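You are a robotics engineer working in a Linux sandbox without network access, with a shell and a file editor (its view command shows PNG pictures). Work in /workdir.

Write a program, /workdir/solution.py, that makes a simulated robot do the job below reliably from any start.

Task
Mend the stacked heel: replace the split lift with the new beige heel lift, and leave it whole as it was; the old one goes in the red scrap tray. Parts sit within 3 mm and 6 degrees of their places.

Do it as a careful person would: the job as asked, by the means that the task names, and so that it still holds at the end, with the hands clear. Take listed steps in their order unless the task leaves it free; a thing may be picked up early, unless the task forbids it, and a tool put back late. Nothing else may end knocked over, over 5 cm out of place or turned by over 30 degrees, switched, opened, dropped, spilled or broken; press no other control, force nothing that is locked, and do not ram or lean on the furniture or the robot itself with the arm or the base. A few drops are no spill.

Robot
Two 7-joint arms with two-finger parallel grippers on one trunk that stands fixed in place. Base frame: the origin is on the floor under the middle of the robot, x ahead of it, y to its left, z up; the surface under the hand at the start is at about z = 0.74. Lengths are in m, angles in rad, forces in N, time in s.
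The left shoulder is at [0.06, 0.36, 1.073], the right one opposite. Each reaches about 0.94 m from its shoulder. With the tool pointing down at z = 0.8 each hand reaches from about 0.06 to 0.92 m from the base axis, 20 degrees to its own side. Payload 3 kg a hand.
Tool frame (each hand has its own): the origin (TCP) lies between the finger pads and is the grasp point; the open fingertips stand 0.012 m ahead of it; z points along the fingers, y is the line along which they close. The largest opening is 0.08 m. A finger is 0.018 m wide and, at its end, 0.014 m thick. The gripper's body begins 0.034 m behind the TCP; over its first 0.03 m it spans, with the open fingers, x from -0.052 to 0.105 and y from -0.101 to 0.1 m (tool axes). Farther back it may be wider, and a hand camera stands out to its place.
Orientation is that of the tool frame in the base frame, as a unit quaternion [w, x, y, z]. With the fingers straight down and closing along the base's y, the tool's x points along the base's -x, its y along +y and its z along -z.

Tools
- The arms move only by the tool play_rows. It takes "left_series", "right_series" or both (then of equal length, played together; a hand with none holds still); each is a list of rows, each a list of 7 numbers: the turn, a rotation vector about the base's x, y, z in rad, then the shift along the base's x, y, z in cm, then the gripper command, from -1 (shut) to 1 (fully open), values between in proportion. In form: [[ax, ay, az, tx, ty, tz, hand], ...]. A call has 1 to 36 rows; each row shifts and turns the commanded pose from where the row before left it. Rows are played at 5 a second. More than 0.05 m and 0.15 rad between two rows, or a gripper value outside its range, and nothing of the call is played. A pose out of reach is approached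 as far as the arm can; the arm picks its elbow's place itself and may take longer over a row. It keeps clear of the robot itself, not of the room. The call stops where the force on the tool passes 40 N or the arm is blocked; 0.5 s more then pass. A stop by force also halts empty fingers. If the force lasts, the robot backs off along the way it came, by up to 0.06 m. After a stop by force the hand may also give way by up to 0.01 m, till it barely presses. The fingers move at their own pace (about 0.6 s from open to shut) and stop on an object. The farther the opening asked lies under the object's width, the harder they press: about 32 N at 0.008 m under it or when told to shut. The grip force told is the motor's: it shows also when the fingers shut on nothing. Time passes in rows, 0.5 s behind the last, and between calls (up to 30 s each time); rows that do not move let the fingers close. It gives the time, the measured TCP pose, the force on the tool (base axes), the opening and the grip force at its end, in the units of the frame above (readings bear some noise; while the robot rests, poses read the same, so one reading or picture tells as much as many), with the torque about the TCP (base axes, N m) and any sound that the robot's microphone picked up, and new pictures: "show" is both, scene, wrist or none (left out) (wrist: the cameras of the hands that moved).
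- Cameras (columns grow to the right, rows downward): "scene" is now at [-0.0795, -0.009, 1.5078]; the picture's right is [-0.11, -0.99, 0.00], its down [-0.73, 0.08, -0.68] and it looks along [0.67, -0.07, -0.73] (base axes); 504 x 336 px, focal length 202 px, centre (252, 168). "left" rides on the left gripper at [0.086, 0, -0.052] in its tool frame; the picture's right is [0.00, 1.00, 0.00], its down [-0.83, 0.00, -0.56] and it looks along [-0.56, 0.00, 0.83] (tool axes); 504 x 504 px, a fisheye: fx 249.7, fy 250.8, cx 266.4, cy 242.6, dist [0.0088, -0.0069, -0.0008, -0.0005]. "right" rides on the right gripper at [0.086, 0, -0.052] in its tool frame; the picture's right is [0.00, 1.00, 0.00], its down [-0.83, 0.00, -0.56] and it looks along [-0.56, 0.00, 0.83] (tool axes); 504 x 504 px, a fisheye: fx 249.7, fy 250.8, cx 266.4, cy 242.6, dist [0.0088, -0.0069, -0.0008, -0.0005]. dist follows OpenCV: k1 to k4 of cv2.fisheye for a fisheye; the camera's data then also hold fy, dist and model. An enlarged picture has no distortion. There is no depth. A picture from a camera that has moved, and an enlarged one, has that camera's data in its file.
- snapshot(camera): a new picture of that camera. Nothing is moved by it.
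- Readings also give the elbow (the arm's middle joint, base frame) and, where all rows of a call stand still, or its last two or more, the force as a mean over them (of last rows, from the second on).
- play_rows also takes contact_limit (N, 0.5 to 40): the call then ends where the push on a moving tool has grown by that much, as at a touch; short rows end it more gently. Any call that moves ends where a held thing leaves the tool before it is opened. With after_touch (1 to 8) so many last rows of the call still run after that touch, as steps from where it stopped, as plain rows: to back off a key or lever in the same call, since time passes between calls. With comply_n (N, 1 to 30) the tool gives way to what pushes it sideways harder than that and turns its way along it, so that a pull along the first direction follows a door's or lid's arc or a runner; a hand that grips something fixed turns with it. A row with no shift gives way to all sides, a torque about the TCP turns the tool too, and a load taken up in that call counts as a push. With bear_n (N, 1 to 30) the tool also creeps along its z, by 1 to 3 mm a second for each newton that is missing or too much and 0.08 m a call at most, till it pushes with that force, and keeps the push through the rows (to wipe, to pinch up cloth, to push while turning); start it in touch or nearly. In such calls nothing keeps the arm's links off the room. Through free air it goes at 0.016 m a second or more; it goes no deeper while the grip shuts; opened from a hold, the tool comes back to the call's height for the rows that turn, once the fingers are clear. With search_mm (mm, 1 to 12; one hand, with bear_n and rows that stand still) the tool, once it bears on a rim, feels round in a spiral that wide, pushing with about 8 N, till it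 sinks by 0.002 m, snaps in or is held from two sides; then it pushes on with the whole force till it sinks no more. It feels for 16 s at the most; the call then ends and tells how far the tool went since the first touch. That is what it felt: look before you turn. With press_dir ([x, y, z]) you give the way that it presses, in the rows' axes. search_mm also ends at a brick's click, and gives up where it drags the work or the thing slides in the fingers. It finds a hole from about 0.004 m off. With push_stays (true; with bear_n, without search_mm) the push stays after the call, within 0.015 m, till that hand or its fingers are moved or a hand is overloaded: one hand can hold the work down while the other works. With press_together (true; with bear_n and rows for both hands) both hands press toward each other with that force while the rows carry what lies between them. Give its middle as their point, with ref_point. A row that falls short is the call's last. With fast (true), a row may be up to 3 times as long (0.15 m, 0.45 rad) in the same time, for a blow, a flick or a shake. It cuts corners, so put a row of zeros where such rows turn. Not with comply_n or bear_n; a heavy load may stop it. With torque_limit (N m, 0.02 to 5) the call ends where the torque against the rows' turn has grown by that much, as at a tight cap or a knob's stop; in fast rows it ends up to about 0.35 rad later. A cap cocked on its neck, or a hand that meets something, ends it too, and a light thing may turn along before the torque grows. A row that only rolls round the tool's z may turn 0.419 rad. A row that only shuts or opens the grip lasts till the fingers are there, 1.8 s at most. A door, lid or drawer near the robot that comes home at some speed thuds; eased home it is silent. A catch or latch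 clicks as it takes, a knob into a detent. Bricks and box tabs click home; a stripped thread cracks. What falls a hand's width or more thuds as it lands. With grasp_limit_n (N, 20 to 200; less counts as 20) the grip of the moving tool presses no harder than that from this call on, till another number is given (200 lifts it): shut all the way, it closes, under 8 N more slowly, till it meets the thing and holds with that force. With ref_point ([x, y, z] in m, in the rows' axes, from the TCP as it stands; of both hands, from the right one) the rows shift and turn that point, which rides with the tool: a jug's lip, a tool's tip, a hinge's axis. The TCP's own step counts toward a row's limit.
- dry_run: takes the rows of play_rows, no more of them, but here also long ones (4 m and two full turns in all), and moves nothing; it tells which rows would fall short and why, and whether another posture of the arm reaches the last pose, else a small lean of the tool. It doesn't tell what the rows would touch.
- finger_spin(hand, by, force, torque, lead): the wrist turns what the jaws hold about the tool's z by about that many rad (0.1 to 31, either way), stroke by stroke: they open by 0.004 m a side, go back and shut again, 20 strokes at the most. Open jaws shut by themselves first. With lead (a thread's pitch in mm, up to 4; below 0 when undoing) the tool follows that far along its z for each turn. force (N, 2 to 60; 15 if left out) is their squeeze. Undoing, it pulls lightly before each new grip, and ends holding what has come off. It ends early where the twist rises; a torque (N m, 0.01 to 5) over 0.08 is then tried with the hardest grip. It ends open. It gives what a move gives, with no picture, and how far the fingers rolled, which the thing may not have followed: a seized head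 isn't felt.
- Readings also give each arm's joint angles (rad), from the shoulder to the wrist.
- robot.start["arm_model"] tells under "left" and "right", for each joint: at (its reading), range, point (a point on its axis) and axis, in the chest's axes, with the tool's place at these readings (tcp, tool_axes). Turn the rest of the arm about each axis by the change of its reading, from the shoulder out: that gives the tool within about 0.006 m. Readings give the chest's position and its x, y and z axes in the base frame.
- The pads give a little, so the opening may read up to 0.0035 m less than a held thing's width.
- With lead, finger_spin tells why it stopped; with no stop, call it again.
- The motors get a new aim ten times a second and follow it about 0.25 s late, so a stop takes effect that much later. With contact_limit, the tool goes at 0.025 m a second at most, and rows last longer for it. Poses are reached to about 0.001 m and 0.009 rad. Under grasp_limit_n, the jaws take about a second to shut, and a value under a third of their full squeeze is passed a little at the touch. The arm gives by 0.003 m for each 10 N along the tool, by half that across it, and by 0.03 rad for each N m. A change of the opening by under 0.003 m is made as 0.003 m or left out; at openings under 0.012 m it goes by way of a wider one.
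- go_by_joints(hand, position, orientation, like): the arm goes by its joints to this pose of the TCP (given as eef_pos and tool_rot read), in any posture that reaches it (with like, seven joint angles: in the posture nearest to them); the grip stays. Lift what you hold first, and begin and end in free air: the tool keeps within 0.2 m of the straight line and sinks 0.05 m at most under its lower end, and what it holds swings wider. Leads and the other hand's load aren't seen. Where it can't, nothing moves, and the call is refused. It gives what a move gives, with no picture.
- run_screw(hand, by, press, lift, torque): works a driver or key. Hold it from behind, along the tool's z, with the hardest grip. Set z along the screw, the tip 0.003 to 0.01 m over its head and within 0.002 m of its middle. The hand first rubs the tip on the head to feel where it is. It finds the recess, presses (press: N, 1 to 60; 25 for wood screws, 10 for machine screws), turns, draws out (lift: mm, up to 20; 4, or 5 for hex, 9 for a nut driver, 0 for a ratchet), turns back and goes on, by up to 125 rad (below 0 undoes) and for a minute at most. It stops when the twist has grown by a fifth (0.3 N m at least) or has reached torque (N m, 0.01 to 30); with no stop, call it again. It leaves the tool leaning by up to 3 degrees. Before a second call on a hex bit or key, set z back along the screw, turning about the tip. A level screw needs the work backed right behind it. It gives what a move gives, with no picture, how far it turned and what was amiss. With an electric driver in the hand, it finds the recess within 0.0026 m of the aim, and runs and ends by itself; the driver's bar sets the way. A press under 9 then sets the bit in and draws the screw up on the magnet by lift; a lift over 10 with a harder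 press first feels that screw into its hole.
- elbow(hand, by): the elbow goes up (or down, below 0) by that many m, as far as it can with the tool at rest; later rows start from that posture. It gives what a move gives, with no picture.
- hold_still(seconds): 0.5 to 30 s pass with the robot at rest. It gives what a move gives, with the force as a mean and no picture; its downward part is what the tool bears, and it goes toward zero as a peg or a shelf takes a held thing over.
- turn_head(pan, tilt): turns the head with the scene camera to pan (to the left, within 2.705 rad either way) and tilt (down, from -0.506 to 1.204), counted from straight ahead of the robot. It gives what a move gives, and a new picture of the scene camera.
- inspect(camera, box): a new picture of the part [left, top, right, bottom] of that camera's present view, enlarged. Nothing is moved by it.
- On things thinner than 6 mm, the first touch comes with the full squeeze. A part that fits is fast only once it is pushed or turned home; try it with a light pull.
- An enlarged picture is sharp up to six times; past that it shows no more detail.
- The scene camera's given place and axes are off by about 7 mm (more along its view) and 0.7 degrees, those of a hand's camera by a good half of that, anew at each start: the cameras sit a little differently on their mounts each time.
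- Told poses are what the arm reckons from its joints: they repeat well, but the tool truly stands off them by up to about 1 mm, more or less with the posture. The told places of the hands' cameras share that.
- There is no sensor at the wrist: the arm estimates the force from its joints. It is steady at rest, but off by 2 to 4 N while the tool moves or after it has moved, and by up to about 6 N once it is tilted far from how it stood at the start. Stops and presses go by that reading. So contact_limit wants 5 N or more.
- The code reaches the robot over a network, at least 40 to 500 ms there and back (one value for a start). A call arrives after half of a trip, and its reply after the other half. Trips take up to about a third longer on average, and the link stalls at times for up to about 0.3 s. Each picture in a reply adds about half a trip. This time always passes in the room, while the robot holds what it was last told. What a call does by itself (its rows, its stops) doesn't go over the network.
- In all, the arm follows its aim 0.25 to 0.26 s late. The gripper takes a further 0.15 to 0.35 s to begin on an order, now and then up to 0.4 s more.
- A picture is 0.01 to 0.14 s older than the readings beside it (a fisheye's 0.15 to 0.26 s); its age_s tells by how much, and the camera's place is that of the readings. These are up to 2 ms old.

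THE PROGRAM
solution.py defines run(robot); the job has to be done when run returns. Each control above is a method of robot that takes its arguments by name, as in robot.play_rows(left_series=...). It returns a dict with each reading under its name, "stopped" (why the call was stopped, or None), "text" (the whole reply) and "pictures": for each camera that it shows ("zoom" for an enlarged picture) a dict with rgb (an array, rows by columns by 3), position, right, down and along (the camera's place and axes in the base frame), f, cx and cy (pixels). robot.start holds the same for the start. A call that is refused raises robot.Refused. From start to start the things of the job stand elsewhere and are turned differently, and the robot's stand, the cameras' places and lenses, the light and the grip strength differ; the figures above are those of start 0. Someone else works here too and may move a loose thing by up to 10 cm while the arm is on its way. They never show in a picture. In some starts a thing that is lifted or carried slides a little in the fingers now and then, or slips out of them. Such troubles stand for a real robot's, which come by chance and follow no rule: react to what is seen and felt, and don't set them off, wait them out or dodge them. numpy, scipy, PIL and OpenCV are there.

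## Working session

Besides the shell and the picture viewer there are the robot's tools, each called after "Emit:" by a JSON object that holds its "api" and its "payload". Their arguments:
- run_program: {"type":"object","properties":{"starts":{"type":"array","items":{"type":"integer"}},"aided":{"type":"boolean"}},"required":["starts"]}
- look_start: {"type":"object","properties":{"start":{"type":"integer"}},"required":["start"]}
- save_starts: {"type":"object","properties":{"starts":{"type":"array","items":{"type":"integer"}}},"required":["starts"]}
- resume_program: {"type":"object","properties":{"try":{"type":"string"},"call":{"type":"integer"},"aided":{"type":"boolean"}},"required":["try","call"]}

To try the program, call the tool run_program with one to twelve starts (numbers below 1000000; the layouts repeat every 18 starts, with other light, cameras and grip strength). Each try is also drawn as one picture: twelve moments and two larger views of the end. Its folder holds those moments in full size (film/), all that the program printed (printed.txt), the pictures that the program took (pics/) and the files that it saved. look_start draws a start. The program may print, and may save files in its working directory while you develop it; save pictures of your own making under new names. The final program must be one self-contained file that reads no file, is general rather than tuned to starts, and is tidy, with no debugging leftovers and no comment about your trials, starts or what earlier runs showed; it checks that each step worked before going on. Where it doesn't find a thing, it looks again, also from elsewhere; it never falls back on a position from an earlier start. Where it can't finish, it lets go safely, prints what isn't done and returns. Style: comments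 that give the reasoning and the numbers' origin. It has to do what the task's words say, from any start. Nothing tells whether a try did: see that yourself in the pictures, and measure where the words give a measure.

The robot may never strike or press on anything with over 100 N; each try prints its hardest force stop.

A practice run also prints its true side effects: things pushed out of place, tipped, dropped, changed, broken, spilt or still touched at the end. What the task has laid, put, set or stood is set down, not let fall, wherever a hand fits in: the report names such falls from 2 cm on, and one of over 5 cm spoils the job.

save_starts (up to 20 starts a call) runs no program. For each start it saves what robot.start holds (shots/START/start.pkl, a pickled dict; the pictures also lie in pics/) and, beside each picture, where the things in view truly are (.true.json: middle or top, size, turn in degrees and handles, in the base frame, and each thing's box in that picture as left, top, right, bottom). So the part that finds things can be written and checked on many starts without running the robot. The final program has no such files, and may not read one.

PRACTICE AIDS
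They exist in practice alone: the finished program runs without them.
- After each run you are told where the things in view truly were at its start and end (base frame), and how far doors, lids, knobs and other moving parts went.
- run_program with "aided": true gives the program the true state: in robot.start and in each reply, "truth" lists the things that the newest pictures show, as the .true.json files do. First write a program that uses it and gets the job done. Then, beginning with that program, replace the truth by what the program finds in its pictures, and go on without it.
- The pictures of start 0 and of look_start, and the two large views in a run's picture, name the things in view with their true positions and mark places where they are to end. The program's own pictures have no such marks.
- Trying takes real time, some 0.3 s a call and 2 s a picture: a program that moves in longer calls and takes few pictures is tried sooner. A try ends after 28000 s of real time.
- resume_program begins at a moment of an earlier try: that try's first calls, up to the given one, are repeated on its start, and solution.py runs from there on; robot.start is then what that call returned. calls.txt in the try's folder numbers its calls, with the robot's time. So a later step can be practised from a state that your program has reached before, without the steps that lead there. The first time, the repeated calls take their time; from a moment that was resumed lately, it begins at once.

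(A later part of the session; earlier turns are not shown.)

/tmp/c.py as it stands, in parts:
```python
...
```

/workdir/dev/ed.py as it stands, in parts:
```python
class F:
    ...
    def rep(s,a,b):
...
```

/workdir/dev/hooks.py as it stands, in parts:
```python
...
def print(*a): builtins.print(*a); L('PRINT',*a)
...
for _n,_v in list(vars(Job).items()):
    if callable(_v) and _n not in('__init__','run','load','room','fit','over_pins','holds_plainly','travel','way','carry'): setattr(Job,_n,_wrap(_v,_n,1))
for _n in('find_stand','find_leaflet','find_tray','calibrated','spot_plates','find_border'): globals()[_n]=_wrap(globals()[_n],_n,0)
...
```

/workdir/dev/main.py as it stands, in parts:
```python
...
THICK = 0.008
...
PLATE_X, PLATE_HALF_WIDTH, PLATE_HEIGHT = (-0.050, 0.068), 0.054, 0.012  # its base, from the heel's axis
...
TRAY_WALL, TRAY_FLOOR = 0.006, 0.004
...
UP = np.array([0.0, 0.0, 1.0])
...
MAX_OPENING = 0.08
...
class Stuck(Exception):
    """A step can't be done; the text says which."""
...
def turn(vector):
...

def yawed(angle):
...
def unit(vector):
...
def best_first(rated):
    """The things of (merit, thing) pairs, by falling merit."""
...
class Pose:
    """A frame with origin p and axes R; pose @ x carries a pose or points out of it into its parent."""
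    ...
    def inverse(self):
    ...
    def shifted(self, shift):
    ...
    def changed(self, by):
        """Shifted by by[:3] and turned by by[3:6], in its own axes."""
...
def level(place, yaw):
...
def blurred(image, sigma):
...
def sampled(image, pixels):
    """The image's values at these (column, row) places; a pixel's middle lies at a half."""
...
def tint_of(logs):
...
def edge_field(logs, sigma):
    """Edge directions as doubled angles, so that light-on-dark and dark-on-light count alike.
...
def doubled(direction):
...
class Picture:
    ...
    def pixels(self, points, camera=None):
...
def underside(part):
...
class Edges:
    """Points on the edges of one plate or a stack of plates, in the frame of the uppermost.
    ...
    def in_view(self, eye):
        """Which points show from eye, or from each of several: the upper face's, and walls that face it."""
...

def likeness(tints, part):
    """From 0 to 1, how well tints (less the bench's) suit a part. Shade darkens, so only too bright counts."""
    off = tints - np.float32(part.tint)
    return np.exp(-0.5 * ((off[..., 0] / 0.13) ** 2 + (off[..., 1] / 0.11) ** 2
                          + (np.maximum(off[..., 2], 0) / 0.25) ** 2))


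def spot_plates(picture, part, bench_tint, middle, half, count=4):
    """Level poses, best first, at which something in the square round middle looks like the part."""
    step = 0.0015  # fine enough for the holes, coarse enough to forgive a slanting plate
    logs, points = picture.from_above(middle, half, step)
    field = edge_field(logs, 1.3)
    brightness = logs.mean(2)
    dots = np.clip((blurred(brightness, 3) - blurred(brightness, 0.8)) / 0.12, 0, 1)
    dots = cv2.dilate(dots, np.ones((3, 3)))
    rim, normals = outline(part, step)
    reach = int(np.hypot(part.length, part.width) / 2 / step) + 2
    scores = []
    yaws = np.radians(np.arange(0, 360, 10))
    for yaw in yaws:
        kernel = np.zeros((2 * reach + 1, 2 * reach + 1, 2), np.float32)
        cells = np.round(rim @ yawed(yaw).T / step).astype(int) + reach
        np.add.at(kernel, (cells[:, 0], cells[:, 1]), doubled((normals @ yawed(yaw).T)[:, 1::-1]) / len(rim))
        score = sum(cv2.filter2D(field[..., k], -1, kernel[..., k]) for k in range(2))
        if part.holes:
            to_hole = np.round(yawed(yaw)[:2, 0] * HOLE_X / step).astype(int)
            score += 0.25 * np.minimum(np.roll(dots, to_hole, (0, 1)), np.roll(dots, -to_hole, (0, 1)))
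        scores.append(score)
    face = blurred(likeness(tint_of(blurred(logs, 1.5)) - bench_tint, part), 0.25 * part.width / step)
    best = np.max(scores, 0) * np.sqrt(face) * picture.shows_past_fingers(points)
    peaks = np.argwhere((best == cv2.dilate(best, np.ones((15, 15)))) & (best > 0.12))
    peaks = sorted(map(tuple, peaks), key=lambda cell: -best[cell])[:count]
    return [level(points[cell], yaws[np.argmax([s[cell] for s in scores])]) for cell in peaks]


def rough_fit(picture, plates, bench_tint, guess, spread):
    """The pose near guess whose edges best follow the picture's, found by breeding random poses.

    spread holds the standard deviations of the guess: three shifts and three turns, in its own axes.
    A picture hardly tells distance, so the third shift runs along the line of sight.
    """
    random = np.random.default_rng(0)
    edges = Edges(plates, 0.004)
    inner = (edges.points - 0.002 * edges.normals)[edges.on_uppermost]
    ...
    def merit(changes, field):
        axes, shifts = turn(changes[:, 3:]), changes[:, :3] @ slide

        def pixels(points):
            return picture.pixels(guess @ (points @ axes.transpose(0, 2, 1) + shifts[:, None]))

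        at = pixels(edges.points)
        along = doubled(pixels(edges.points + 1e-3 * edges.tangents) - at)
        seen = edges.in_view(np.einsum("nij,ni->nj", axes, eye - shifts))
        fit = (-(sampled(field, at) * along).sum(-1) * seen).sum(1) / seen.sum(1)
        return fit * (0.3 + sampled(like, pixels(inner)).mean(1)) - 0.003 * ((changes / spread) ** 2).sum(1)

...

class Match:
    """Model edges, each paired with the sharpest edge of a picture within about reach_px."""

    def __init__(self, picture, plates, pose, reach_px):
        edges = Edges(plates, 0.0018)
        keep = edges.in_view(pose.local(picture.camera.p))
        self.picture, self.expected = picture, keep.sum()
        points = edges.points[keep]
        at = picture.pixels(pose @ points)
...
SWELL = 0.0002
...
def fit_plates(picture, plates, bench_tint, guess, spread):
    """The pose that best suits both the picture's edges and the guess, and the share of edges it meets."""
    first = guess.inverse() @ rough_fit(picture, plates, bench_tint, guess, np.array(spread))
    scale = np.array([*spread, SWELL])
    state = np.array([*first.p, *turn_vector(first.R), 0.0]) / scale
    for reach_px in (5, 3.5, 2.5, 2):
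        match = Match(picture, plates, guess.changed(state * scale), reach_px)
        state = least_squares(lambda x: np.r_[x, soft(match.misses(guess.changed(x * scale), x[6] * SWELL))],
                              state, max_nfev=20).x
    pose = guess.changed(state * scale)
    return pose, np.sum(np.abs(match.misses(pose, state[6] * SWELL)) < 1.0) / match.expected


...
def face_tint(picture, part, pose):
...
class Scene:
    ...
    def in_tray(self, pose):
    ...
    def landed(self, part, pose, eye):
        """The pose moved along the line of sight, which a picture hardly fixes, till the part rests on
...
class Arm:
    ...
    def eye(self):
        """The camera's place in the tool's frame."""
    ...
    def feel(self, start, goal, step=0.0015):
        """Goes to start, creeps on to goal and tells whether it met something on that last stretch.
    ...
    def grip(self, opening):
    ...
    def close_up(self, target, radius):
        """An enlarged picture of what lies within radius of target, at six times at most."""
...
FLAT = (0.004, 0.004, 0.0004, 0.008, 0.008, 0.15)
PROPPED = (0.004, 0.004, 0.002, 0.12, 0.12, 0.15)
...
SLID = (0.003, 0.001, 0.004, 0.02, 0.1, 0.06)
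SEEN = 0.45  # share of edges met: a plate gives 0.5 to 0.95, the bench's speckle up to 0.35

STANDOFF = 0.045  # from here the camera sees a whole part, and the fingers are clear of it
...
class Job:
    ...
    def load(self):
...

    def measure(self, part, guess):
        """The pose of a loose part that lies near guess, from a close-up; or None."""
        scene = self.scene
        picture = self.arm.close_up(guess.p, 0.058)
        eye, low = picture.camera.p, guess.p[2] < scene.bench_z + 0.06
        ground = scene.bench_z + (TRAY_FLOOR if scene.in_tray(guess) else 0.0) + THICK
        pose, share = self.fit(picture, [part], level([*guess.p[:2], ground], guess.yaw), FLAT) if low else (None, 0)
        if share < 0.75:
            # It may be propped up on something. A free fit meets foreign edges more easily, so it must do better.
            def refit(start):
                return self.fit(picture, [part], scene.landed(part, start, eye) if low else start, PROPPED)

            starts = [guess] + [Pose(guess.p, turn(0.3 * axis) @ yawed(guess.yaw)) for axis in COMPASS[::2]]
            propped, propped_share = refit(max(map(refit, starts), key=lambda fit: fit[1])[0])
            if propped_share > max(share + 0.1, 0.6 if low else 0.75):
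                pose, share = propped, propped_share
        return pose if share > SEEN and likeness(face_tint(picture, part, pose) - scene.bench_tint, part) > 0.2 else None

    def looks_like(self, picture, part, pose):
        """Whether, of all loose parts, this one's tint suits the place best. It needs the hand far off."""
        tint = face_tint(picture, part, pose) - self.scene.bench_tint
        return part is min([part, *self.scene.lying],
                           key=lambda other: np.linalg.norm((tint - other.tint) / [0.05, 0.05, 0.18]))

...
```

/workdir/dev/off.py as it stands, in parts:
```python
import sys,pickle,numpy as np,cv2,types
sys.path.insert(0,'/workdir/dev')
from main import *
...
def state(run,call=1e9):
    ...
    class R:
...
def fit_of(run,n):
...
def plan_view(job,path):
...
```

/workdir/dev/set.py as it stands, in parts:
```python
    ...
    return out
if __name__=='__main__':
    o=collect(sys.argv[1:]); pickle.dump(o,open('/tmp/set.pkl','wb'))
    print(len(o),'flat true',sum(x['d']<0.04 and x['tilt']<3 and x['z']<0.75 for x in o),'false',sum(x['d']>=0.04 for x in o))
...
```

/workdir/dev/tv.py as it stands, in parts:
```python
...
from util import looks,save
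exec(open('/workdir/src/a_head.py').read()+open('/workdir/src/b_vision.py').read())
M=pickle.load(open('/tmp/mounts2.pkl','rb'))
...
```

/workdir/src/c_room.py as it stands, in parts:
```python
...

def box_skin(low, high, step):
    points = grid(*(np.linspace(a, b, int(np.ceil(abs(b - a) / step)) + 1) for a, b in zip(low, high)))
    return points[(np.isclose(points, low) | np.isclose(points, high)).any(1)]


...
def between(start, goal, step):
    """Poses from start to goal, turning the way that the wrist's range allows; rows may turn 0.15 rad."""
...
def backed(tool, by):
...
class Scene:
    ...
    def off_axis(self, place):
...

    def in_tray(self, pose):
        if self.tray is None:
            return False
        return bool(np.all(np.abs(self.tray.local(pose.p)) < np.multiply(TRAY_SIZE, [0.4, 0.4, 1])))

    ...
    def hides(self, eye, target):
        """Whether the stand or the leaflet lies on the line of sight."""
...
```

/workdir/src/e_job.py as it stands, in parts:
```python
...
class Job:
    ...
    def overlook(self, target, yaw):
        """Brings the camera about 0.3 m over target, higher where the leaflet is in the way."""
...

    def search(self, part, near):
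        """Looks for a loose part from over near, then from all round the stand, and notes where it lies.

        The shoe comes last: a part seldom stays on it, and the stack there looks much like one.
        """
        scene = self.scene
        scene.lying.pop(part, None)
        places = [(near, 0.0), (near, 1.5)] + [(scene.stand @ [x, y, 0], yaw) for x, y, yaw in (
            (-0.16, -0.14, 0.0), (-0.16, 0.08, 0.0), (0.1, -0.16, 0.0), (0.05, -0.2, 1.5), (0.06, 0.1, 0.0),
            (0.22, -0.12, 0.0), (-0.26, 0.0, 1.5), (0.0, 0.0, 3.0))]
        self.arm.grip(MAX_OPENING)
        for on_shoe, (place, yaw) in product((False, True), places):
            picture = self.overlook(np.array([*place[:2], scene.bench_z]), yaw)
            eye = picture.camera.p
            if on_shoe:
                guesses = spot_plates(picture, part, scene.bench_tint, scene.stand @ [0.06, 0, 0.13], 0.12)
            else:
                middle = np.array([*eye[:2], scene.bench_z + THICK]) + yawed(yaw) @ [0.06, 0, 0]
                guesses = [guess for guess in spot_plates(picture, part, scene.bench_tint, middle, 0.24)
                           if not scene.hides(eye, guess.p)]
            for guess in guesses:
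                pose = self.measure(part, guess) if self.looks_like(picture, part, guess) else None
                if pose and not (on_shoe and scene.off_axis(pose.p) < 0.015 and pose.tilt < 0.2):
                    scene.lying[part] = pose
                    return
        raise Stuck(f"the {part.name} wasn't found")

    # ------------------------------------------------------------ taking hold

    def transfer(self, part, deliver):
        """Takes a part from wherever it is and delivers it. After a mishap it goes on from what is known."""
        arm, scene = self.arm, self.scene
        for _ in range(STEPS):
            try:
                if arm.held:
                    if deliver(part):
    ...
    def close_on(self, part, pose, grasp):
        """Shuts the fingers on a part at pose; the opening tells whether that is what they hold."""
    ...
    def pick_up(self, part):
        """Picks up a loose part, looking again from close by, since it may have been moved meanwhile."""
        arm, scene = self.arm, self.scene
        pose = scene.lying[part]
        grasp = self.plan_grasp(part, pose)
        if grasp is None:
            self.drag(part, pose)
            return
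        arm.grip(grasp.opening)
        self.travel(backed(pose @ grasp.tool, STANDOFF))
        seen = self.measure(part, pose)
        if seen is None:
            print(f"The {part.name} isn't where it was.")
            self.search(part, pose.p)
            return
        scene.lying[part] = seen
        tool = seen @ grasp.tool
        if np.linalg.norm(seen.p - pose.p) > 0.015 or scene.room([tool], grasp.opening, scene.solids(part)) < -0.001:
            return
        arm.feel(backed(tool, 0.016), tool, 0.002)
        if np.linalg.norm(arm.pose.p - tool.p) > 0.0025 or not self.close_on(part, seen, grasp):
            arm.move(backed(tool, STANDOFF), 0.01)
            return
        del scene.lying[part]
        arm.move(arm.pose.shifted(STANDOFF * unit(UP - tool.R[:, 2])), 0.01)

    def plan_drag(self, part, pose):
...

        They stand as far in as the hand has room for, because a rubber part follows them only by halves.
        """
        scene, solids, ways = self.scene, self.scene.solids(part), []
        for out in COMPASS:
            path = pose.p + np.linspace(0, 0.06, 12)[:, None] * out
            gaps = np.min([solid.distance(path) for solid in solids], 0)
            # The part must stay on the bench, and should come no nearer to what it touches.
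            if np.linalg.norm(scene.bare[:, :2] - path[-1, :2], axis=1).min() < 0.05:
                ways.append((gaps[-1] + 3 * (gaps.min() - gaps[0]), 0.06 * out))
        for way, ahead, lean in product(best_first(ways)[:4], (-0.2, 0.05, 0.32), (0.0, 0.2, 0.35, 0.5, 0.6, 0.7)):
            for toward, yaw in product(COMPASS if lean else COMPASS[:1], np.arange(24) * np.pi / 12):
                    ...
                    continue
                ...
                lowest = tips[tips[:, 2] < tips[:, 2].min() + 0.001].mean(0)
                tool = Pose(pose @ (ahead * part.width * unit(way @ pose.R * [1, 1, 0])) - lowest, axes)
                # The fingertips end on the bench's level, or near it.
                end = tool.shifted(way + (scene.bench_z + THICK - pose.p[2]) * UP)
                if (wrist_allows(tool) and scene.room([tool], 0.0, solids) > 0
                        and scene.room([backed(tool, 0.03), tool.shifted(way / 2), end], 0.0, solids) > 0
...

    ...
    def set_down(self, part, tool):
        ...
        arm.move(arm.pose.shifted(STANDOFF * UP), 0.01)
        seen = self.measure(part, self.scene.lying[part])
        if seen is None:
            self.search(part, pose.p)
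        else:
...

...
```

View /tmp/v.png

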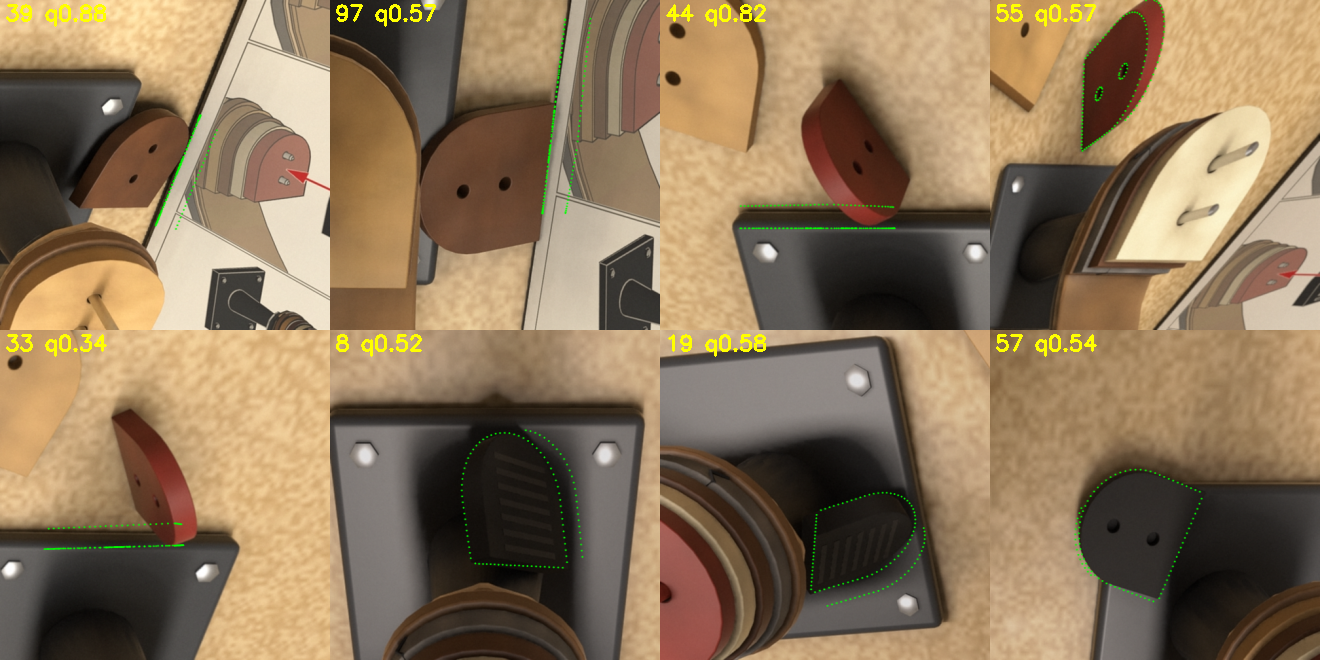

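```bash
cd /workdir; cat > /tmp/g1.py <<'E'
import sys,time; sys.path.insert(0,'/workdir/dev')
from off import *
def tumbled(picture, part, bench_tint, near, ground, N=15000, seed=0):
    random=np.random.default_rng(seed)
    edges=Edges([part],0.005); eye=picture.camera.p
    inner=(edges.points-0.002*edges.normals)[edges.on_uppermost][::2]
    per_mm=0.001*picture.shot["f"]/picture.camera.local(near)[2]
    like=likeness(tint_of(blurred(picture.logs,0.4*per_mm))-bench_tint,part).astype(np.float32)
    sight=(eye-near)/(eye[2]-near[2])
    def merit(places,axes,field):
        px=lambda pts: picture.pixels(pts@axes.transpose(0,2,1)+places[:,None])
        at=px(edges.points); along=doubled(px(edges.points+1e-3*edges.tangents)-at)
        local=np.einsum('nij,ni->nj',axes,eye-places)
        seen=edges.in_view(local)
        fit=(-(sampled(field,at)*along).sum(-1)*seen).sum(1)/seen.sum(1)
        return fit*(0.3+sampled(like,px(inner)).mean(1))*(unit(local)[:,2]>0.3)
    axes=Rotation.random(2*N,random_state=seed).as_matrix(); axes=axes[axes[:,:,2]@unit(sight)>0.3]; n=len(axes)
    low=(axes[:,2]@underside(part).T).min(1)
    places=near+random.normal(size=(n,3))*[0.008,0.008,0]+(ground-low-near[2]+random.uniform(0,0.012,n))[:,None]*sight
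    slide=np.array([[1,0,0],[0,1,0],2*sight])
    for blur_mm,j,n in((2.5,1,300),(1.2,.5,150),(0.6,.2,60)):
        field=edge_field(picture.logs,max(1.0,blur_mm*per_mm))
        for _ in range(4):
            best=np.argsort(-merit(places,axes,field))[:n]
            young=np.repeat(best,5)
            places=np.vstack([places[best],places[young]+random.normal(size=(len(young),3))*0.002*j@slide])
            axes=np.vstack([axes[best],turn(random.normal(size=(len(young),3))*0.12*j)@axes[young]])
    return Pose(places[0],axes[0])
def meas(x,seed=0):
    f=fit_of(x['run'],x['n']); part=f['plates'][0]; sc=state(x['run'],x['call']).scene; eye=f['pic'].camera.p
    low=x['gz']<0.8
    p=tumbled(f['pic'],part,f['bt'],f['guess'].p,sc.bench_z if low else x['gz']-THICK,seed=seed)
    for _ in range(2): p,q=fit_plates(f['pic'],[part],f['bt'],sc.landed(part,p,eye) if low else p,PROPPED)
    return f,p,q,likeness(face_tint(f['pic'],part,p)-f['bt'],part)
if __name__=='__main__':
  S=pickle.load(open('/tmp/set.pkl','rb'))
  T=[x for x in S if x['d']<0.04 and (3<=x['tilt']<178 or x['z']>=0.75)]
  T=[x for x in T if not(x['run']=='030_start23' and 63<x['n']<81)]; good=0
  for x in T:
    f,p,q,lk=meas(x); e=(p@[0,0,-0.004]-f['true']['centre'])*1e3; t=np.degrees(p.tilt)
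    if np.linalg.norm(e)<3 and abs(min(t,180-t)-min(x['tilt'],180-x['tilt']))<4 and q>0.75: good+=1; continue
    print(x['run'][1:].replace('_start','/'),x['n'],x['part'][:3],'tt',x['tilt'],'t%.0f q%.2f l%.2f'%(t,q,lk),np.round(e).astype(int))
  print('good',good,'of',len(T))
  F=[x for x in S if x['d']>=0.04][::2]; qs=[]
  for x in F:
    f,p,q,lk=meas(x); qs.append(q*(lk>0.2))
    if qs[-1]>0.55: print('FALSE',x['run'],x['n'],x['part'][:3],'q%.2f l%.2f'%(q,lk),np.round(p.p,3),'t%.0f'%np.degrees(p.tilt))
  print(len(F),np.percentile(qs,[50,75,90]))
E
python3 /tmp/g1.py
```

```text
30/18 32 new tt 170 t3 q0.63 l0.73 [-1  0  6]
30/21 35 bro tt 160 t47 q0.34 l0.20 [-2 -1 20]
30/21 39 bro tt 160 t19 q0.67 l0.26 [-1  0  0]
30/23 55 rub tt 180 t10 q0.62 l0.97 [-2 -1  4]
30/23 59 rub tt 180 t21 q0.61 l0.79 [-1 -2  5]
30/23 61 rub tt 180 t20 q0.70 l0.84 [-1 -1  4]
30/23 81 rub tt 180 t21 q0.80 l0.90 [-1  0 -2]
30/23 83 rub tt 180 t16 q0.74 l0.73 [-3  0  6]
30/23 85 rub tt 162 t13 q0.74 l0.83 [-2  1  0]
34/18 19 rub tt 90 t90 q0.71 l0.69 [ 1 -1 -1]
34/22 22 red tt 90 t81 q0.48 l0.01 [-10  -1   5]
34/22 44 red tt 90 t89 q0.75 l0.08 [1 0 0]
34/22 55 red tt 90 t90 q0.58 l0.12 [ 1 -1  0]
34/22 143 red tt 90 t91 q0.55 l0.12 [ 1 -1  0]
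34/22 187 red tt 90 t83 q0.37 l0.32 [-7 -2  8]
34/22 198 red tt 90 t87 q0.33 l0.34 [-7 -1  7]
34/23 8 rub tt 66 t44 q0.49 l0.91 [ 0  0 -3]
34/23 19 rub tt 66 t59 q0.55 l0.98 [-5  1  1]
good 32 of 50
FALSE 030_start18 12 red q0.90 l0.56 [ 0.556 -0.201  0.749] t0
FALSE 030_start18 36 new q0.91 l0.76 [0.395 0.099 0.748] t0
FALSE 030_start18 40 bro q0.87 l0.92 [ 0.396 -0.08   0.748] t0
FALSE 030_start18 43 bro q0.95 l0.99 [0.47  0.004 0.749] t1
FALSE 030_start18 45 bro q0.91 l0.93 [ 0.395 -0.081  0.748] t0
FALSE 030_start18 49 cre q0.88 l0.94 [ 0.475 -0.141  0.749] t2
FALSE 030_start21 23 spl q0.94 l1.00 [ 0.602 -0.079  0.749] t1
FALSE 034_start18 129 rub q0.57 l1.00 [0.62  0.006 0.773] t48
FALSE 034_start18 151 rub q0.57 l0.95 [ 0.633 -0.26   0.759] t35
FALSE 034_start18 195 rub q0.72 l0.99 [ 0.378 -0.418  0.763] t56
FALSE 034_start18 217 rub q0.69 l0.98 [ 0.304 -0.357  0.76 ] t42
FALSE 034_start18 305 rub q0.55 l0.75 [ 0.436 -0.466  0.762] t50
FALSE 034_start18 393 rub q0.61 l0.99 [ 0.32  -0.314  0.762] t47
FALSE 034_start18 437 rub q0.61 l1.00 [ 0.224 -0.157  0.759] t28
FALSE 034_start18 459 rub q0.66 l0.87 [ 0.215 -0.024  0.76 ] t36
FALSE 034_start18 503 rub q0.58 l1.00 [0.194 0.034 0.753] t11
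FALSE 034_start18 723 rub q0.55 l0.78 [ 0.197 -0.114  0.763] t47
FALSE 034_start18 811 rub q0.65 l1.00 [0.194 0.033 0.753] t12
FALSE 034_start19 12 cre q0.99 l0.98 [ 0.482 -0.082  0.749] t1
FALSE 034_start19 29 cre q1.00 l0.97 [ 0.43  -0.22   0.749] t1
FALSE 034_start19 108 red q0.96 l0.96 [ 0.417 -0.245  0.748] t0
FALSE 034_start20 32 red q0.82 l0.87 [0.545 0.117 0.748] t1
FALSE 034_start20 41 bro q0.92 l0.94 [ 0.429 -0.02   0.748] t0
FALSE 034_start20 54 spl q0.86 l0.98 [ 0.602 -0.071  0.754] t14
FALSE 034_start20 98 spl q0.81 l1.00 [ 0.632 -0.096  0.755] t0
FALSE 034_start20 110 new q0.83 l0.82 [ 0.644 -0.067  0.747] t0
FALSE 034_start20 112 new q0.88 l0.73 [ 0.651 -0.123  0.747] t0
FALSE 034_start21 22 rub q0.64 l0.95 [0.446 0.06  0.756] t22
FALSE 034_start21 28 cre q0.80 l0.74 [0.353 0.03  0.749] t1
FALSE 034_start22 88 red q0.81 l0.59 [ 0.877 -0.06   0.776] t130
70 [0.51523824 0.77785742 0.91369949]
```

```bash
cd /workdir; cat > /tmp/g3.py <<'E'
import sys; sys.path.insert(0,'/tmp')
from g1 import *
S=pickle.load(open('/tmp/set.pkl','rb'))
for run,n in [('034_start22',44),('034_start22',55),('034_start22',99),('034_start22',143),('030_start21',39),('034_start21',97),('034_start18',19),('034_start19',83),('034_start21',69),('030_start18',23)]:
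    x=[x for x in S if x['run']==run and x['n']==n][0]
    f,p,q,lk=meas(x); part=f['plates'][0]
    print(n,part.name,'t%.0f'%np.degrees(p.tilt),np.round(face_tint(f['pic'],part,p)-f['bt'],2),part.tint,np.round(f['bt'],2),'%.2f'%lk)
E
python3 /tmp/g3.py
```

```text
44 red lift t89 [ 0.45  0.01 -1.13] (0.35, -0.22, -0.5) [0.2  0.36 5.03] 0.08
55 red lift t90 [ 0.49 -0.03 -1.17] (0.35, -0.22, -0.5) [0.2  0.36 5.03] 0.12
99 red lift t90 [ 0.52 -0.03 -1.12] (0.35, -0.22, -0.5) [0.2  0.36 5.03] 0.10
143 red lift t91 [ 0.5  -0.03 -1.13] (0.35, -0.22, -0.5) [0.2  0.36 5.03] 0.12
39 brown lift t19 [ 0.19 -0.01 -0.76] (0.06, -0.15, -0.35) [0.19 0.35 5.26] 0.26
97 brown lift t16 [ 0.17 -0.04 -0.87] (0.06, -0.15, -0.35) [0.19 0.35 5.26] 0.41
19 rubber top piece t90 [-0.06 -0.17 -1.4 ] (-0.11, -0.25, -1.05) [0.14 0.32 5.21] 0.69
83 red lift t15 [ 0.51 -0.21 -0.69] (0.35, -0.22, -0.5) [0.17 0.32 5.13] 0.46
69 new beige lift t11 [ 0.03 -0.01 -0.16] (0.05, 0.05, -0.08) [0.19 0.35 5.26] 0.87
23 split lift t18 [-0.11 -0.25 -0.38] (-0.1, -0.24, -0.2) [0.14 0.32 5.21] 0.99
```

```bash
cd /workdir; cat dev/ed.py; rm -rf /tmp/src_bk; cp -r src /tmp/src_bk; cp dev/main.py /tmp/old_main.py; cat > /tmp/e1.py <<'E'
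import sys; sys.path.insert(0,'/workdir/dev')
import re
p='/workdir/src/b_vision.py' if 'def rough_fit' in open('/workdir/src/b_vision.py').read() else None
s=open(p).read()
a=s.index('def likeness('); b=s.index('def spot_plates(')
s=s[:a]+'''def likeness(tints, part):
    """From 0 to 1, how well tints (less the bench's) suit a part.

    Shade darkens, so only too bright counts. It may also warm the hue, as the bench's glow then prevails.
    """
    off = tints - np.float32(part.tint)
    hue = off[..., :2] - np.clip(off[..., :2], 0, np.clip(-off[..., 2:], 0, 0.6) * np.float32([0.2, 0.25]))
    return np.exp(-0.5 * ((hue[..., 0] / 0.13) ** 2 + (hue[..., 1] / 0.11) ** 2
                          + (np.maximum(off[..., 2], 0) / 0.25) ** 2))


'''+s[b:]
a=s.index('def rough_fit('); b=s.index('class Match:')
s=s[:a]+'''def bred(picture, plates, bench_tint, guess, changes, costs, stages):
    """The pose whose edges best follow the picture's, bred from many changes to a guess.

    A change is three shifts and three turns in the guess's own axes; a picture hardly tells distance, so
    the third shift runs along the line of sight. Its squares weigh against it by costs. Each stage gives
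    the edges' blur in mm, the number of survivors and how far their young differ from them.
    """
    random = np.random.default_rng(0)
    edges = Edges(plates, 0.004)
    inner = (edges.points - 0.002 * edges.normals)[edges.on_uppermost]
    eye = guess.local(picture.camera.p)
    slide = np.array([[1, 0, 0], [0, 1, 0], eye / eye[2]])
    per_mm = 0.001 * picture.shot["f"] / picture.camera.local(guess.p)[2]
    like = likeness(tint_of(blurred(picture.logs, 0.4 * per_mm)) - bench_tint, plates[-1]).astype(np.float32)

    def merit(changes, field):
        axes, shifts = turn(changes[:, 3:]), changes[:, :3] @ slide

        def pixels(points):
            return picture.pixels(guess @ (points @ axes.transpose(0, 2, 1) + shifts[:, None]))

        at = pixels(edges.points)
        along = doubled(pixels(edges.points + 1e-3 * edges.tangents) - at)
        eyes = np.einsum("nij,ni->nj", axes, eye - shifts)
        seen = edges.in_view(eyes) & (unit(eyes)[:, 2:] > 0.3)  # seen edge-on, a plate fits any straight line
        fit = (-(sampled(field, at) * along).sum(-1) * seen).sum(1) / np.maximum(seen.sum(1), 1)
        return fit * (0.3 + sampled(like, pixels(inner)).mean(1)) - (costs * changes ** 2).sum(1)

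    for blur_mm, survivors, jitter in stages:
        field = edge_field(picture.logs, max(1.0, blur_mm * per_mm))
        for _ in range(3):
            best = changes[np.argsort(-merit(changes, field))[:survivors]]
            young = np.repeat(best, 10, 0)
            changes = np.vstack([best, young + random.normal(size=young.shape) * jitter])
    return guess.changed([*(best[0, :3] @ slide), *best[0, 3:]])


def tumbled_guess(picture, part, bench_tint, flat):
    """A rough pose for a plate that stands or leans any way up, about where it would lie flat at flat."""
    random = np.random.default_rng(0)
    turns = Rotation.from_quat(random.normal(size=(30000, 4)))
    turns = turns[turns.apply(UP) @ unit(flat.local(picture.camera.p)) > 0.3]
    rise = -(turns.as_matrix()[:, 2] @ underside(part).T).min(1) - THICK + random.uniform(0, PLATE_HEIGHT, len(turns))
    changes = np.column_stack([random.normal(0, 0.008, (len(turns), 2)), rise, turns.as_rotvec()])
    jitter = np.array([0.002, 0.002, 0.004, 0.12, 0.12, 0.12])
    return bred(picture, [part], bench_tint, flat, changes, 0.0,
                ((2.5, 200, jitter), (1.2, 100, jitter / 2), (0.6, 60, jitter / 5)))


'''+s[b:]
s=s.replace('''    """The pose that best suits both the picture's edges and the guess, and the share of edges it meets."""
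    first = guess.inverse() @ rough_fit(picture, plates, bench_tint, guess, np.array(spread))
    scale = np.array([*spread, SWELL])
''','''    """The pose that best suits both the picture's edges and the guess, and the share of edges it meets.

    spread holds the standard deviations of the guess: three shifts and three turns, in its own axes.
    """
    spread, scale = np.array(spread), np.array([*spread, SWELL])
    changes = np.random.default_rng(0).normal(size=(2500, 6)) * spread
    first = guess.inverse() @ bred(picture, plates, bench_tint, guess, changes, 0.003 / spread ** 2,
                                   ((1.2, 60, spread / 4), (0.6, 60, spread / 8), (0.3, 60, spread / 20)))
''')
open(p,'w').write(s)

p='/workdir/src/e_job.py'; s=open(p).read()
a=s.index('    def measure('); b=s.index('    def looks_like(')
s=s[:a]+'''    def measure(self, part, guess, tumbled=False):
        """The pose of a loose part near guess, and the share of its edges that a close-up shows there.

        It may lie flat, flat on something low, propped up or, if it has tumbled, any way at all.
        """
        scene = self.scene
        picture = self.arm.close_up(guess.p, 0.058)
        low = guess.p[2] < scene.bench_z + 0.06

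        def fitted(start, spread):
            pose, share = self.fit(picture, [part], start, spread)
            return pose, share * (likeness(face_tint(picture, part, pose) - scene.bench_tint, part) > 0.2)

        def landed(pose):
            return scene.landed(part, pose, picture.camera.p) if low else pose

        ground = scene.bench_z + (TRAY_FLOOR if scene.in_tray(guess) else 0.0)
        flat = level([*guess.p[:2], ground + THICK if low else guess.p[2]], guess.yaw)
        pose, share = fitted(flat, FLAT)
        if share < SURE:
            pose, share = max((pose, share), fitted(landed(flat), FLAT), key=lambda fit: fit[1])
        if share < SURE:
            propped = tumbled_guess(picture, part, scene.bench_tint, flat) if tumbled else guess
            for _ in range(2):
                propped, propped_share = fitted(landed(propped), PROPPED)
            if propped_share > share + 0.1:  # a free fit meets foreign edges more easily, so it must do better
                return propped, propped_share
        return pose, share

'''+s[b:]
open(p,'w').write(s)
s=open(p).read()
s=s.replace('''SEEN = 0.45  # share of edges met: a plate gives 0.5 to 0.95, the bench's speckle up to 0.35
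''','''# Shares of a plate's edges that a fit meets. The bench's speckle gives up to 0.35 and a free fit to
# something else up to 0.7; a plate in the open gives 0.8 or more, one in shade or partly hidden 0.5.
SEEN, SURE = 0.45, 0.75
''')
open(p,'w').write(s)
E
python3 /tmp/e1.py; dev/build.sh dev; cat > /tmp/g4.py <<'E'
import sys,time; sys.path.insert(0,'/workdir/dev')
from off import *
def meas(x,tumbled=True):
    f=fit_of(x['run'],x['n']); part=f['plates'][0]; job=state(x['run'],x['call']); job.arm.close_up=lambda *a: f['pic']
    g=f['guess']; g=level(g.p,g.yaw)
    return (f,)+job.measure(part,g,tumbled)
if __name__=='__main__':
  S=pickle.load(open('/tmp/set.pkl','rb'))
  T=[x for x in S if x['d']<0.04 and (3<=x['tilt']<178 or x['z']>=0.75)]
  T=[x for x in T if not(x['run']=='030_start23' and 63<x['n']<81)]; good=0; t0=time.time()
  for x in T:
    f,p,q=meas(x); e=(p@[0,0,-0.004]-f['true']['centre'])*1e3; t=np.degrees(p.tilt)
    if np.linalg.norm(e)<3 and abs(min(t,180-t)-min(x['tilt'],180-x['tilt']))<4 and q>0.75: good+=1; continue
    print(x['run'][1:].replace('_start','/'),x['n'],x['part'][:3],'tt',x['tilt'],'t%.0f q%.2f'%(t,q),np.round(e).astype(int))
  print('good',good,'of',len(T),(time.time()-t0)/len(T))
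  T=[x for x in S if x['d']<0.02 and not(3<=x['tilt']<178 or x['z']>=0.75)]; good=0
  for x in T:
    f,p,q=meas(x); e=(p@[0,0,-0.004]-f['true']['centre'])*1e3; t=np.degrees(p.tilt)
    if np.linalg.norm(e)<2 and t<2 and q>0.75: good+=1; continue
    print(x['run'][1:].replace('_start','/'),x['n'],x['part'][:3],'tt',x['tilt'],'t%.0f q%.2f was %.2f'%(t,q,x['q']),np.round(e).astype(int))
  print('flat good',good,'of',len(T))
E
python3 /tmp/g4.py
```

```text
class F:
    def __init__(s,p): s.p='/workdir/src/'+p; s.s=open(s.p).read()
    def rep(s,a,b):
        assert s.s.count(a)==1,(a,s.s.count(a)); s.s=s.s.replace(a,b); s.save()
    def between(s,a,b,new):
        assert s.s.count(a)==1,(a,s.s.count(a)); i=s.s.index(a); j=s.s.index(b,i+len(a)) if b else len(s.s); s.s=s.s[:i]+new+s.s[j:]; s.save()
    def save(s): open(s.p,'w').write(s.s)
1510 dev/main.py
30/23 85 rub tt 162 t14 q0.68 [-2  1  1]
30/23 87 rub tt 162 t0 q0.61 [ 0 -1 -7]
34/18 19 rub tt 90 t87 q0.50 [ 1  1 -1]
34/21 34 spl tt 8 t0 q0.80 [0 0 4]
34/22 22 red tt 90 t67 q0.57 [ 0  2 -1]
34/22 33 red tt 90 t87 q0.51 [ 1 -2  3]
34/22 44 red tt 90 t89 q0.74 [1 0 0]
34/22 55 red tt 90 t90 q0.59 [ 1 -1  0]
34/22 143 red tt 90 t91 q0.55 [ 1 -1  0]
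34/22 187 red tt 90 t89 q0.30 [-5  3  0]
34/22 198 red tt 90 t86 q0.36 [-7  0  8]
34/23 8 rub tt 66 t0 q0.43 [  3  -8 -17]
34/23 19 rub tt 66 t0 q0.47 [  0  -1 -17]
good 37 of 50 1.9641756439208984
30/20 6 new tt 0 t0 q0.72 was 0.70 [ 0 -1 -1]
30/20 10 red tt 0 t0 q0.53 was 0.51 [ 0  0 -1]
30/21 8 rub tt 0 t0 q0.73 was 0.70 [ 1 -1  0]
30/22 6 new tt 0 t3 q0.82 was 0.79 [ 0 -1  1]
30/22 46 cre tt 180 t0 q0.74 was 0.74 [ 1 -1  0]
30/22 48 cre tt 180 t0 q0.70 was 0.69 [-1 -1  0]
34/19 35 red tt 0 t0 q0.96 was 0.97 [-1  2  0]
34/20 6 new tt 0 t0 q0.71 was 0.71 [ 0  0 -1]
flat good 155 of 163
```

```bash
cd /workdir; cat > /tmp/e2.py <<'E'
import sys; sys.path.insert(0,'/workdir/dev')
from ed import F
f=F('e_job.py')
f.rep('''            if propped_share > share + 0.1:  # a free fit meets foreign edges more easily, so it must do better
''','''            # A free fit meets foreign edges more easily, so it must do better, unless the tilt was known.
            if propped_share > share * (1.12 if guess.tilt < 0.1 else 0.9):
''')
f.between('    def search(self, part, near):','    # ------------------------------------------------------------ taking hold','''    def sightings(self, part, near):
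        """Fits to all that looks like the part, seen from over near and then from all round the stand.

        The shoe comes last: a part seldom stays on it, and the stack there looks much like one.
        """
        scene = self.scene
        places = [(near, 0.0), (near, 1.5)] + [(scene.stand @ [x, y, 0], yaw) for x, y, yaw in (
            (-0.16, -0.14, 0.0), (-0.16, 0.08, 0.0), (0.1, -0.16, 0.0), (0.05, -0.2, 1.5), (0.06, 0.1, 0.0),
            (0.22, -0.12, 0.0), (-0.26, 0.0, 1.5), (0.0, 0.0, 3.0))]
        for on_shoe, (place, yaw) in product((False, True), places):
            picture = self.overlook(np.array([*place[:2], scene.bench_z]), yaw)
            eye = picture.camera.p
            if on_shoe:
                guesses = spot_plates(picture, part, scene.bench_tint, scene.stand @ [0.06, 0, 0.13], 0.12)
            else:
                middle = np.array([*eye[:2], scene.bench_z + THICK]) + yawed(yaw) @ [0.06, 0, 0]
                guesses = [guess for guess in spot_plates(picture, part, scene.bench_tint, middle, 0.24)
                           if not scene.hides(eye, guess.p) and scene.on_bench(guess.p)]
            for guess in guesses:
                if self.looks_like(picture, part, guess):
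                    pose, share = self.measure(part, guess, tumbled=True)
                    if share > SEEN and not (on_shoe and scene.off_axis(pose.p) < 0.015 and pose.tilt < 0.2):
                        yield pose, share

    def search(self, part, near):
        """Finds a loose part and notes where it lies.

        One clear view of a lying part is enough. Fainter or steeper fits count as far as other views bear
        them out, because a fit to something else comes out differently each time.
        """
        self.scene.lying.pop(part, None)
        self.arm.grip(MAX_OPENING)
        seen, best_weight = [], 0.0
        for pose, share in self.sightings(part, near):
            seen.append((share, pose))
            alike = [(share, other) for share, other in seen if lie_alike(pose, other)]
            weight = sum(min(share - 0.4, 0.2 if other.tilt > 0.5 else 1) for share, other in alike)
            if weight > best_weight:
                best_weight, best = weight, best_first(alike)[0]
            if best_weight > SURE - 0.4:
                break
        if best_weight < 0.1:
            raise Stuck(f"the {part.name} wasn't found")
        self.scene.lying[part] = best

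''')
f.rep('''        seen = self.measure(part, pose)
        if seen is None:
''','''        seen, share = self.measure(part, pose)
        if share < 0.9 * SEEN:
''')
f.rep('''        seen = self.measure(part, self.scene.lying[part])
        if seen is None:
''','''        seen, share = self.measure(part, self.scene.lying[part])
        if share < SEEN:
''')
f.rep('''        arm.feel(backed(tool, 0.016), tool, 0.002)
        if np.linalg.norm(arm.pose.p - tool.p) > 0.0025 or not self.close_on(part, seen, grasp):
''','''        # The distance to a part that isn't flat on the bench is less sure, so the fingers go deeper if they can.
        flat = seen.tilt < 0.05 and seen.p[2] < scene.bench_z + THICK + 0.002
        arm.feel(backed(tool, 0.016), tool if flat else backed(tool, -0.003), 0.002)
        if tool.local(arm.pose.p)[2] < -0.0025 or not self.close_on(part, seen, grasp):
''')
f.rep('''                tool = Pose(pose @ (ahead * part.width * unit(way @ pose.R * [1, 1, 0])) - lowest, axes)
                # The fingertips end on the bench's level, or near it.
                end = tool.shifted(way + (scene.bench_z + THICK - pose.p[2]) * UP)
''','''                spot = crest if pose.tilt > 0.7 else pose @ (ahead * part.width * unit(way @ pose.R * [1, 1, 0]))
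                tool = Pose(spot - lowest, axes)
                end = tool.shifted(way + (scene.bench_z + THICK - spot[2]) * UP)
''')
f.rep('''        They stand as far in as the hand has room for, because a rubber part follows them only by halves.
        """
        scene, solids, ways = self.scene, self.scene.solids(part), []
''','''        They stand as far in as the hand has room for, because a rubber part follows them only by halves.
        A part that stands on edge is touched on its crest and drawn over.
        """
        scene, solids, ways = self.scene, self.scene.solids(part), []
        rim = pose @ (underside(part) + 0.5 * THICK * UP)
        crest = rim[rim[:, 2] > rim[:, 2].max() - 0.002].mean(0)
''')
f.rep('''            if np.linalg.norm(scene.bare[:, :2] - path[-1, :2], axis=1).min() < 0.05:
                ways.append((gaps[-1] + 3 * (gaps.min() - gaps[0]), 0.06 * out))
''','''            if scene.on_bench(path[-1], 0.05):
                ways.append((gaps[-1] + 3 * (gaps.min() - gaps[0]) + 0.1 * abs(out @ pose.R[:, 2]), 0.06 * out))
''')
f=F('c_room.py')
f.rep('''    def in_tray(self, pose):''','''    def on_bench(self, place, within=0.2):
        """Whether place lies near bare bench, which the floor and the robot's own body don't."""
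        return np.linalg.norm(self.bare[:, :2] - place[:2], axis=1).min() < within

    def in_tray(self, pose):''')
f.rep('''def box_skin(''','''def lie_alike(one, other):
    """Whether two poses put a plate in about the same place and plane, whichever face they show."""
    middles = [pose @ (-0.5 * THICK * UP) for pose in (one, other)]
    return np.linalg.norm(middles[0] - middles[1]) < 0.008 and abs(one.R[:, 2] @ other.R[:, 2]) > np.cos(0.35)


def box_skin(''')
E
python3 /tmp/e2.py; dev/build.sh dev; cat dev/resume.py; python3 - <<'E'
import sys; sys.path.insert(0,'/workdir/dev')
from off import *
ims=[plan_view(state(r,40),None) for r in ('034_start18','034_start22','034_start19')]
cv2.imwrite('/tmp/v.png',np.hstack(ims))
E
```

```text
1544 dev/main.py
#!/usr/bin/env python3
# resume.py RUNDIR CALL codefile : builds solution.py so that it goes on from that call with the code given
import sys,pickle,subprocess,textwrap
d,call,code=sys.argv[1],int(sys.argv[2]),open(sys.argv[3]).read()
f=open('/workdir/runs/%s/states.pkl'%d,'rb'); st=None
try:
    while True:
        n,s=pickle.load(f)
        if n<=call+int(sys.argv[4] if len(sys.argv)>4 else 0): st=s
except EOFError: pass
open('/tmp/extra.py','w').write('''
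def run(robot):
    job=_resume(robot,%r); arm,scene=job.arm,job.scene
    try:
%s
    except Exception: L(traceback.format_exc()); builtins.print(traceback.format_exc()[-500:])
    L('END calls',_S.calls,'t',_S.t)
'''%(st,textwrap.indent(code,' '*8)))
subprocess.run(['/workdir/dev/build.sh','dev','/tmp/extra.py'])
```

View /tmp/v.png

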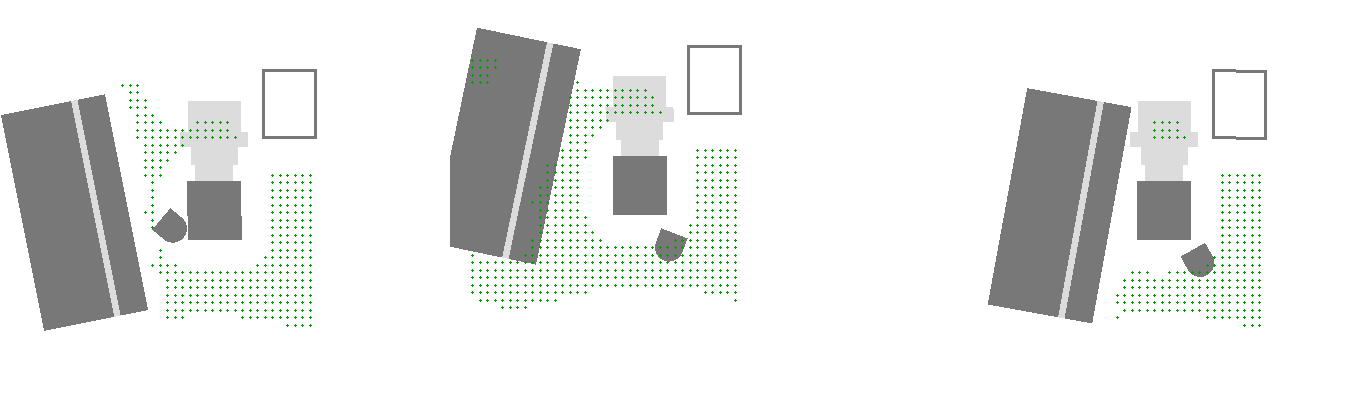

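```bash
cd /workdir; cat > /tmp/e3.py <<'E'
import sys; sys.path.insert(0,'/workdir/dev')
from ed import F
f=F('e_job.py')
f.rep(" and scene.on_bench(guess.p)]","]")
f.rep("if scene.on_bench(path[-1], 0.05):","if np.linalg.norm(scene.bare[:, :2] - path[-1, :2], axis=1).min() < 0.05:")
f=F('c_room.py')
f.between("    def on_bench(","    def in_tray(","")
E
python3 /tmp/e3.py; sed -i "s/'travel','way','carry')/'travel','way','carry','sightings')/" dev/hooks.py
grep -n -A3 "DROP" runs/034_start18/log.txt | cut -c1-60; grep -A3 "DROP" runs/034_start22/log.txt | cut -c1-60;  grep -A3 "DROP" runs/034_start23/log.txt | cut -c1-60
echo "job.transfer(TOP,job.park)" > /tmp/c.py; dev/resume.py 034_start18 44 /tmp/c.py
```

```text
77:DROP ('rubber top piece', 4) row 1 of 15 at [-0.055 -0.  
78-    #42 t68.6 r 4  T(0.4598 0.0199 0.9050 y-0 t1) w0.0548
79-    #43 t70.5 r 1  T(0.4600 0.0199 0.9051 y-0 t0) w0.0000
80-PRINT The rubber top piece slipped out of the fingers.
DROP ('rubber top piece', 4) row 1 of 15 at [-0.055 -0.     
    #42 t80.4 r 4  T(0.5093 0.0689 0.9043 y1 t0) w0.0550 F [
    #43 t82.2 r 1  T(0.5095 0.0690 0.9043 y1 t0) w0.0000 F [
PRINT The rubber top piece slipped out of the fingers.
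--
DROP ('red lift', 4) row 1 of 15 at [-0.055  0.     0.166]
    #71 t137.1 r 4  T(0.5102 0.0684 0.9046 y0 t0) w0.0573 F 
    #72 t138.7 r 1  T(0.5100 0.0687 0.9048 y0 t0) w0.0000 F 
PRINT The red lift slipped out of the fingers.
DROP ('rubber top piece', 4) row 1 of 14 at [-0.055 -0.     
    #42 t79.5 r 4  T(0.4584 0.0198 0.9041 y0 t0) w0.0551 F [
    #43 t81.2 r 1  T(0.4588 0.0200 0.9042 y0 t0) w0.0000 F [
PRINT The rubber top piece slipped out of the fingers.
1540 dev/main.py
```

Emit:
{"api": "resume_program", "payload": {"try": "034_start18", "call": 44, "aided": true}}

```text
start 18: the program ran to its end; ended at 164 s after 49 calls; force stops 0; side effects: none; picture: runs/035_start18/film.png
truly, at the start (base frame, m): heel lift middle [0.542, 0.104, 0.744], turned 50.0 degrees; heel lift middle [0.57, 0.02, 0.852], turned 0.0 degrees; heel lift middle [0.57, 0.02, 0.86], turned 0.0 degrees; heel lift middle [0.57, 0.02, 0.868], turned 0.0 degrees; rubber top piece middle [0.57, 0.02, 0.876], turned 0.0 degrees; split lift middle [0.57, 0.02, 0.844], turned 0.0 degrees; red scrap tray top [0.79, -0.13, 0.744], turned 0.0 degrees; heel leaflet middle [0.574, 0.298, 0.873], turned 11.0 degrees; scrap tray middle [0.79, -0.13, 0.755], turned 0.0 degrees
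truly, at the end (base frame, m):
```

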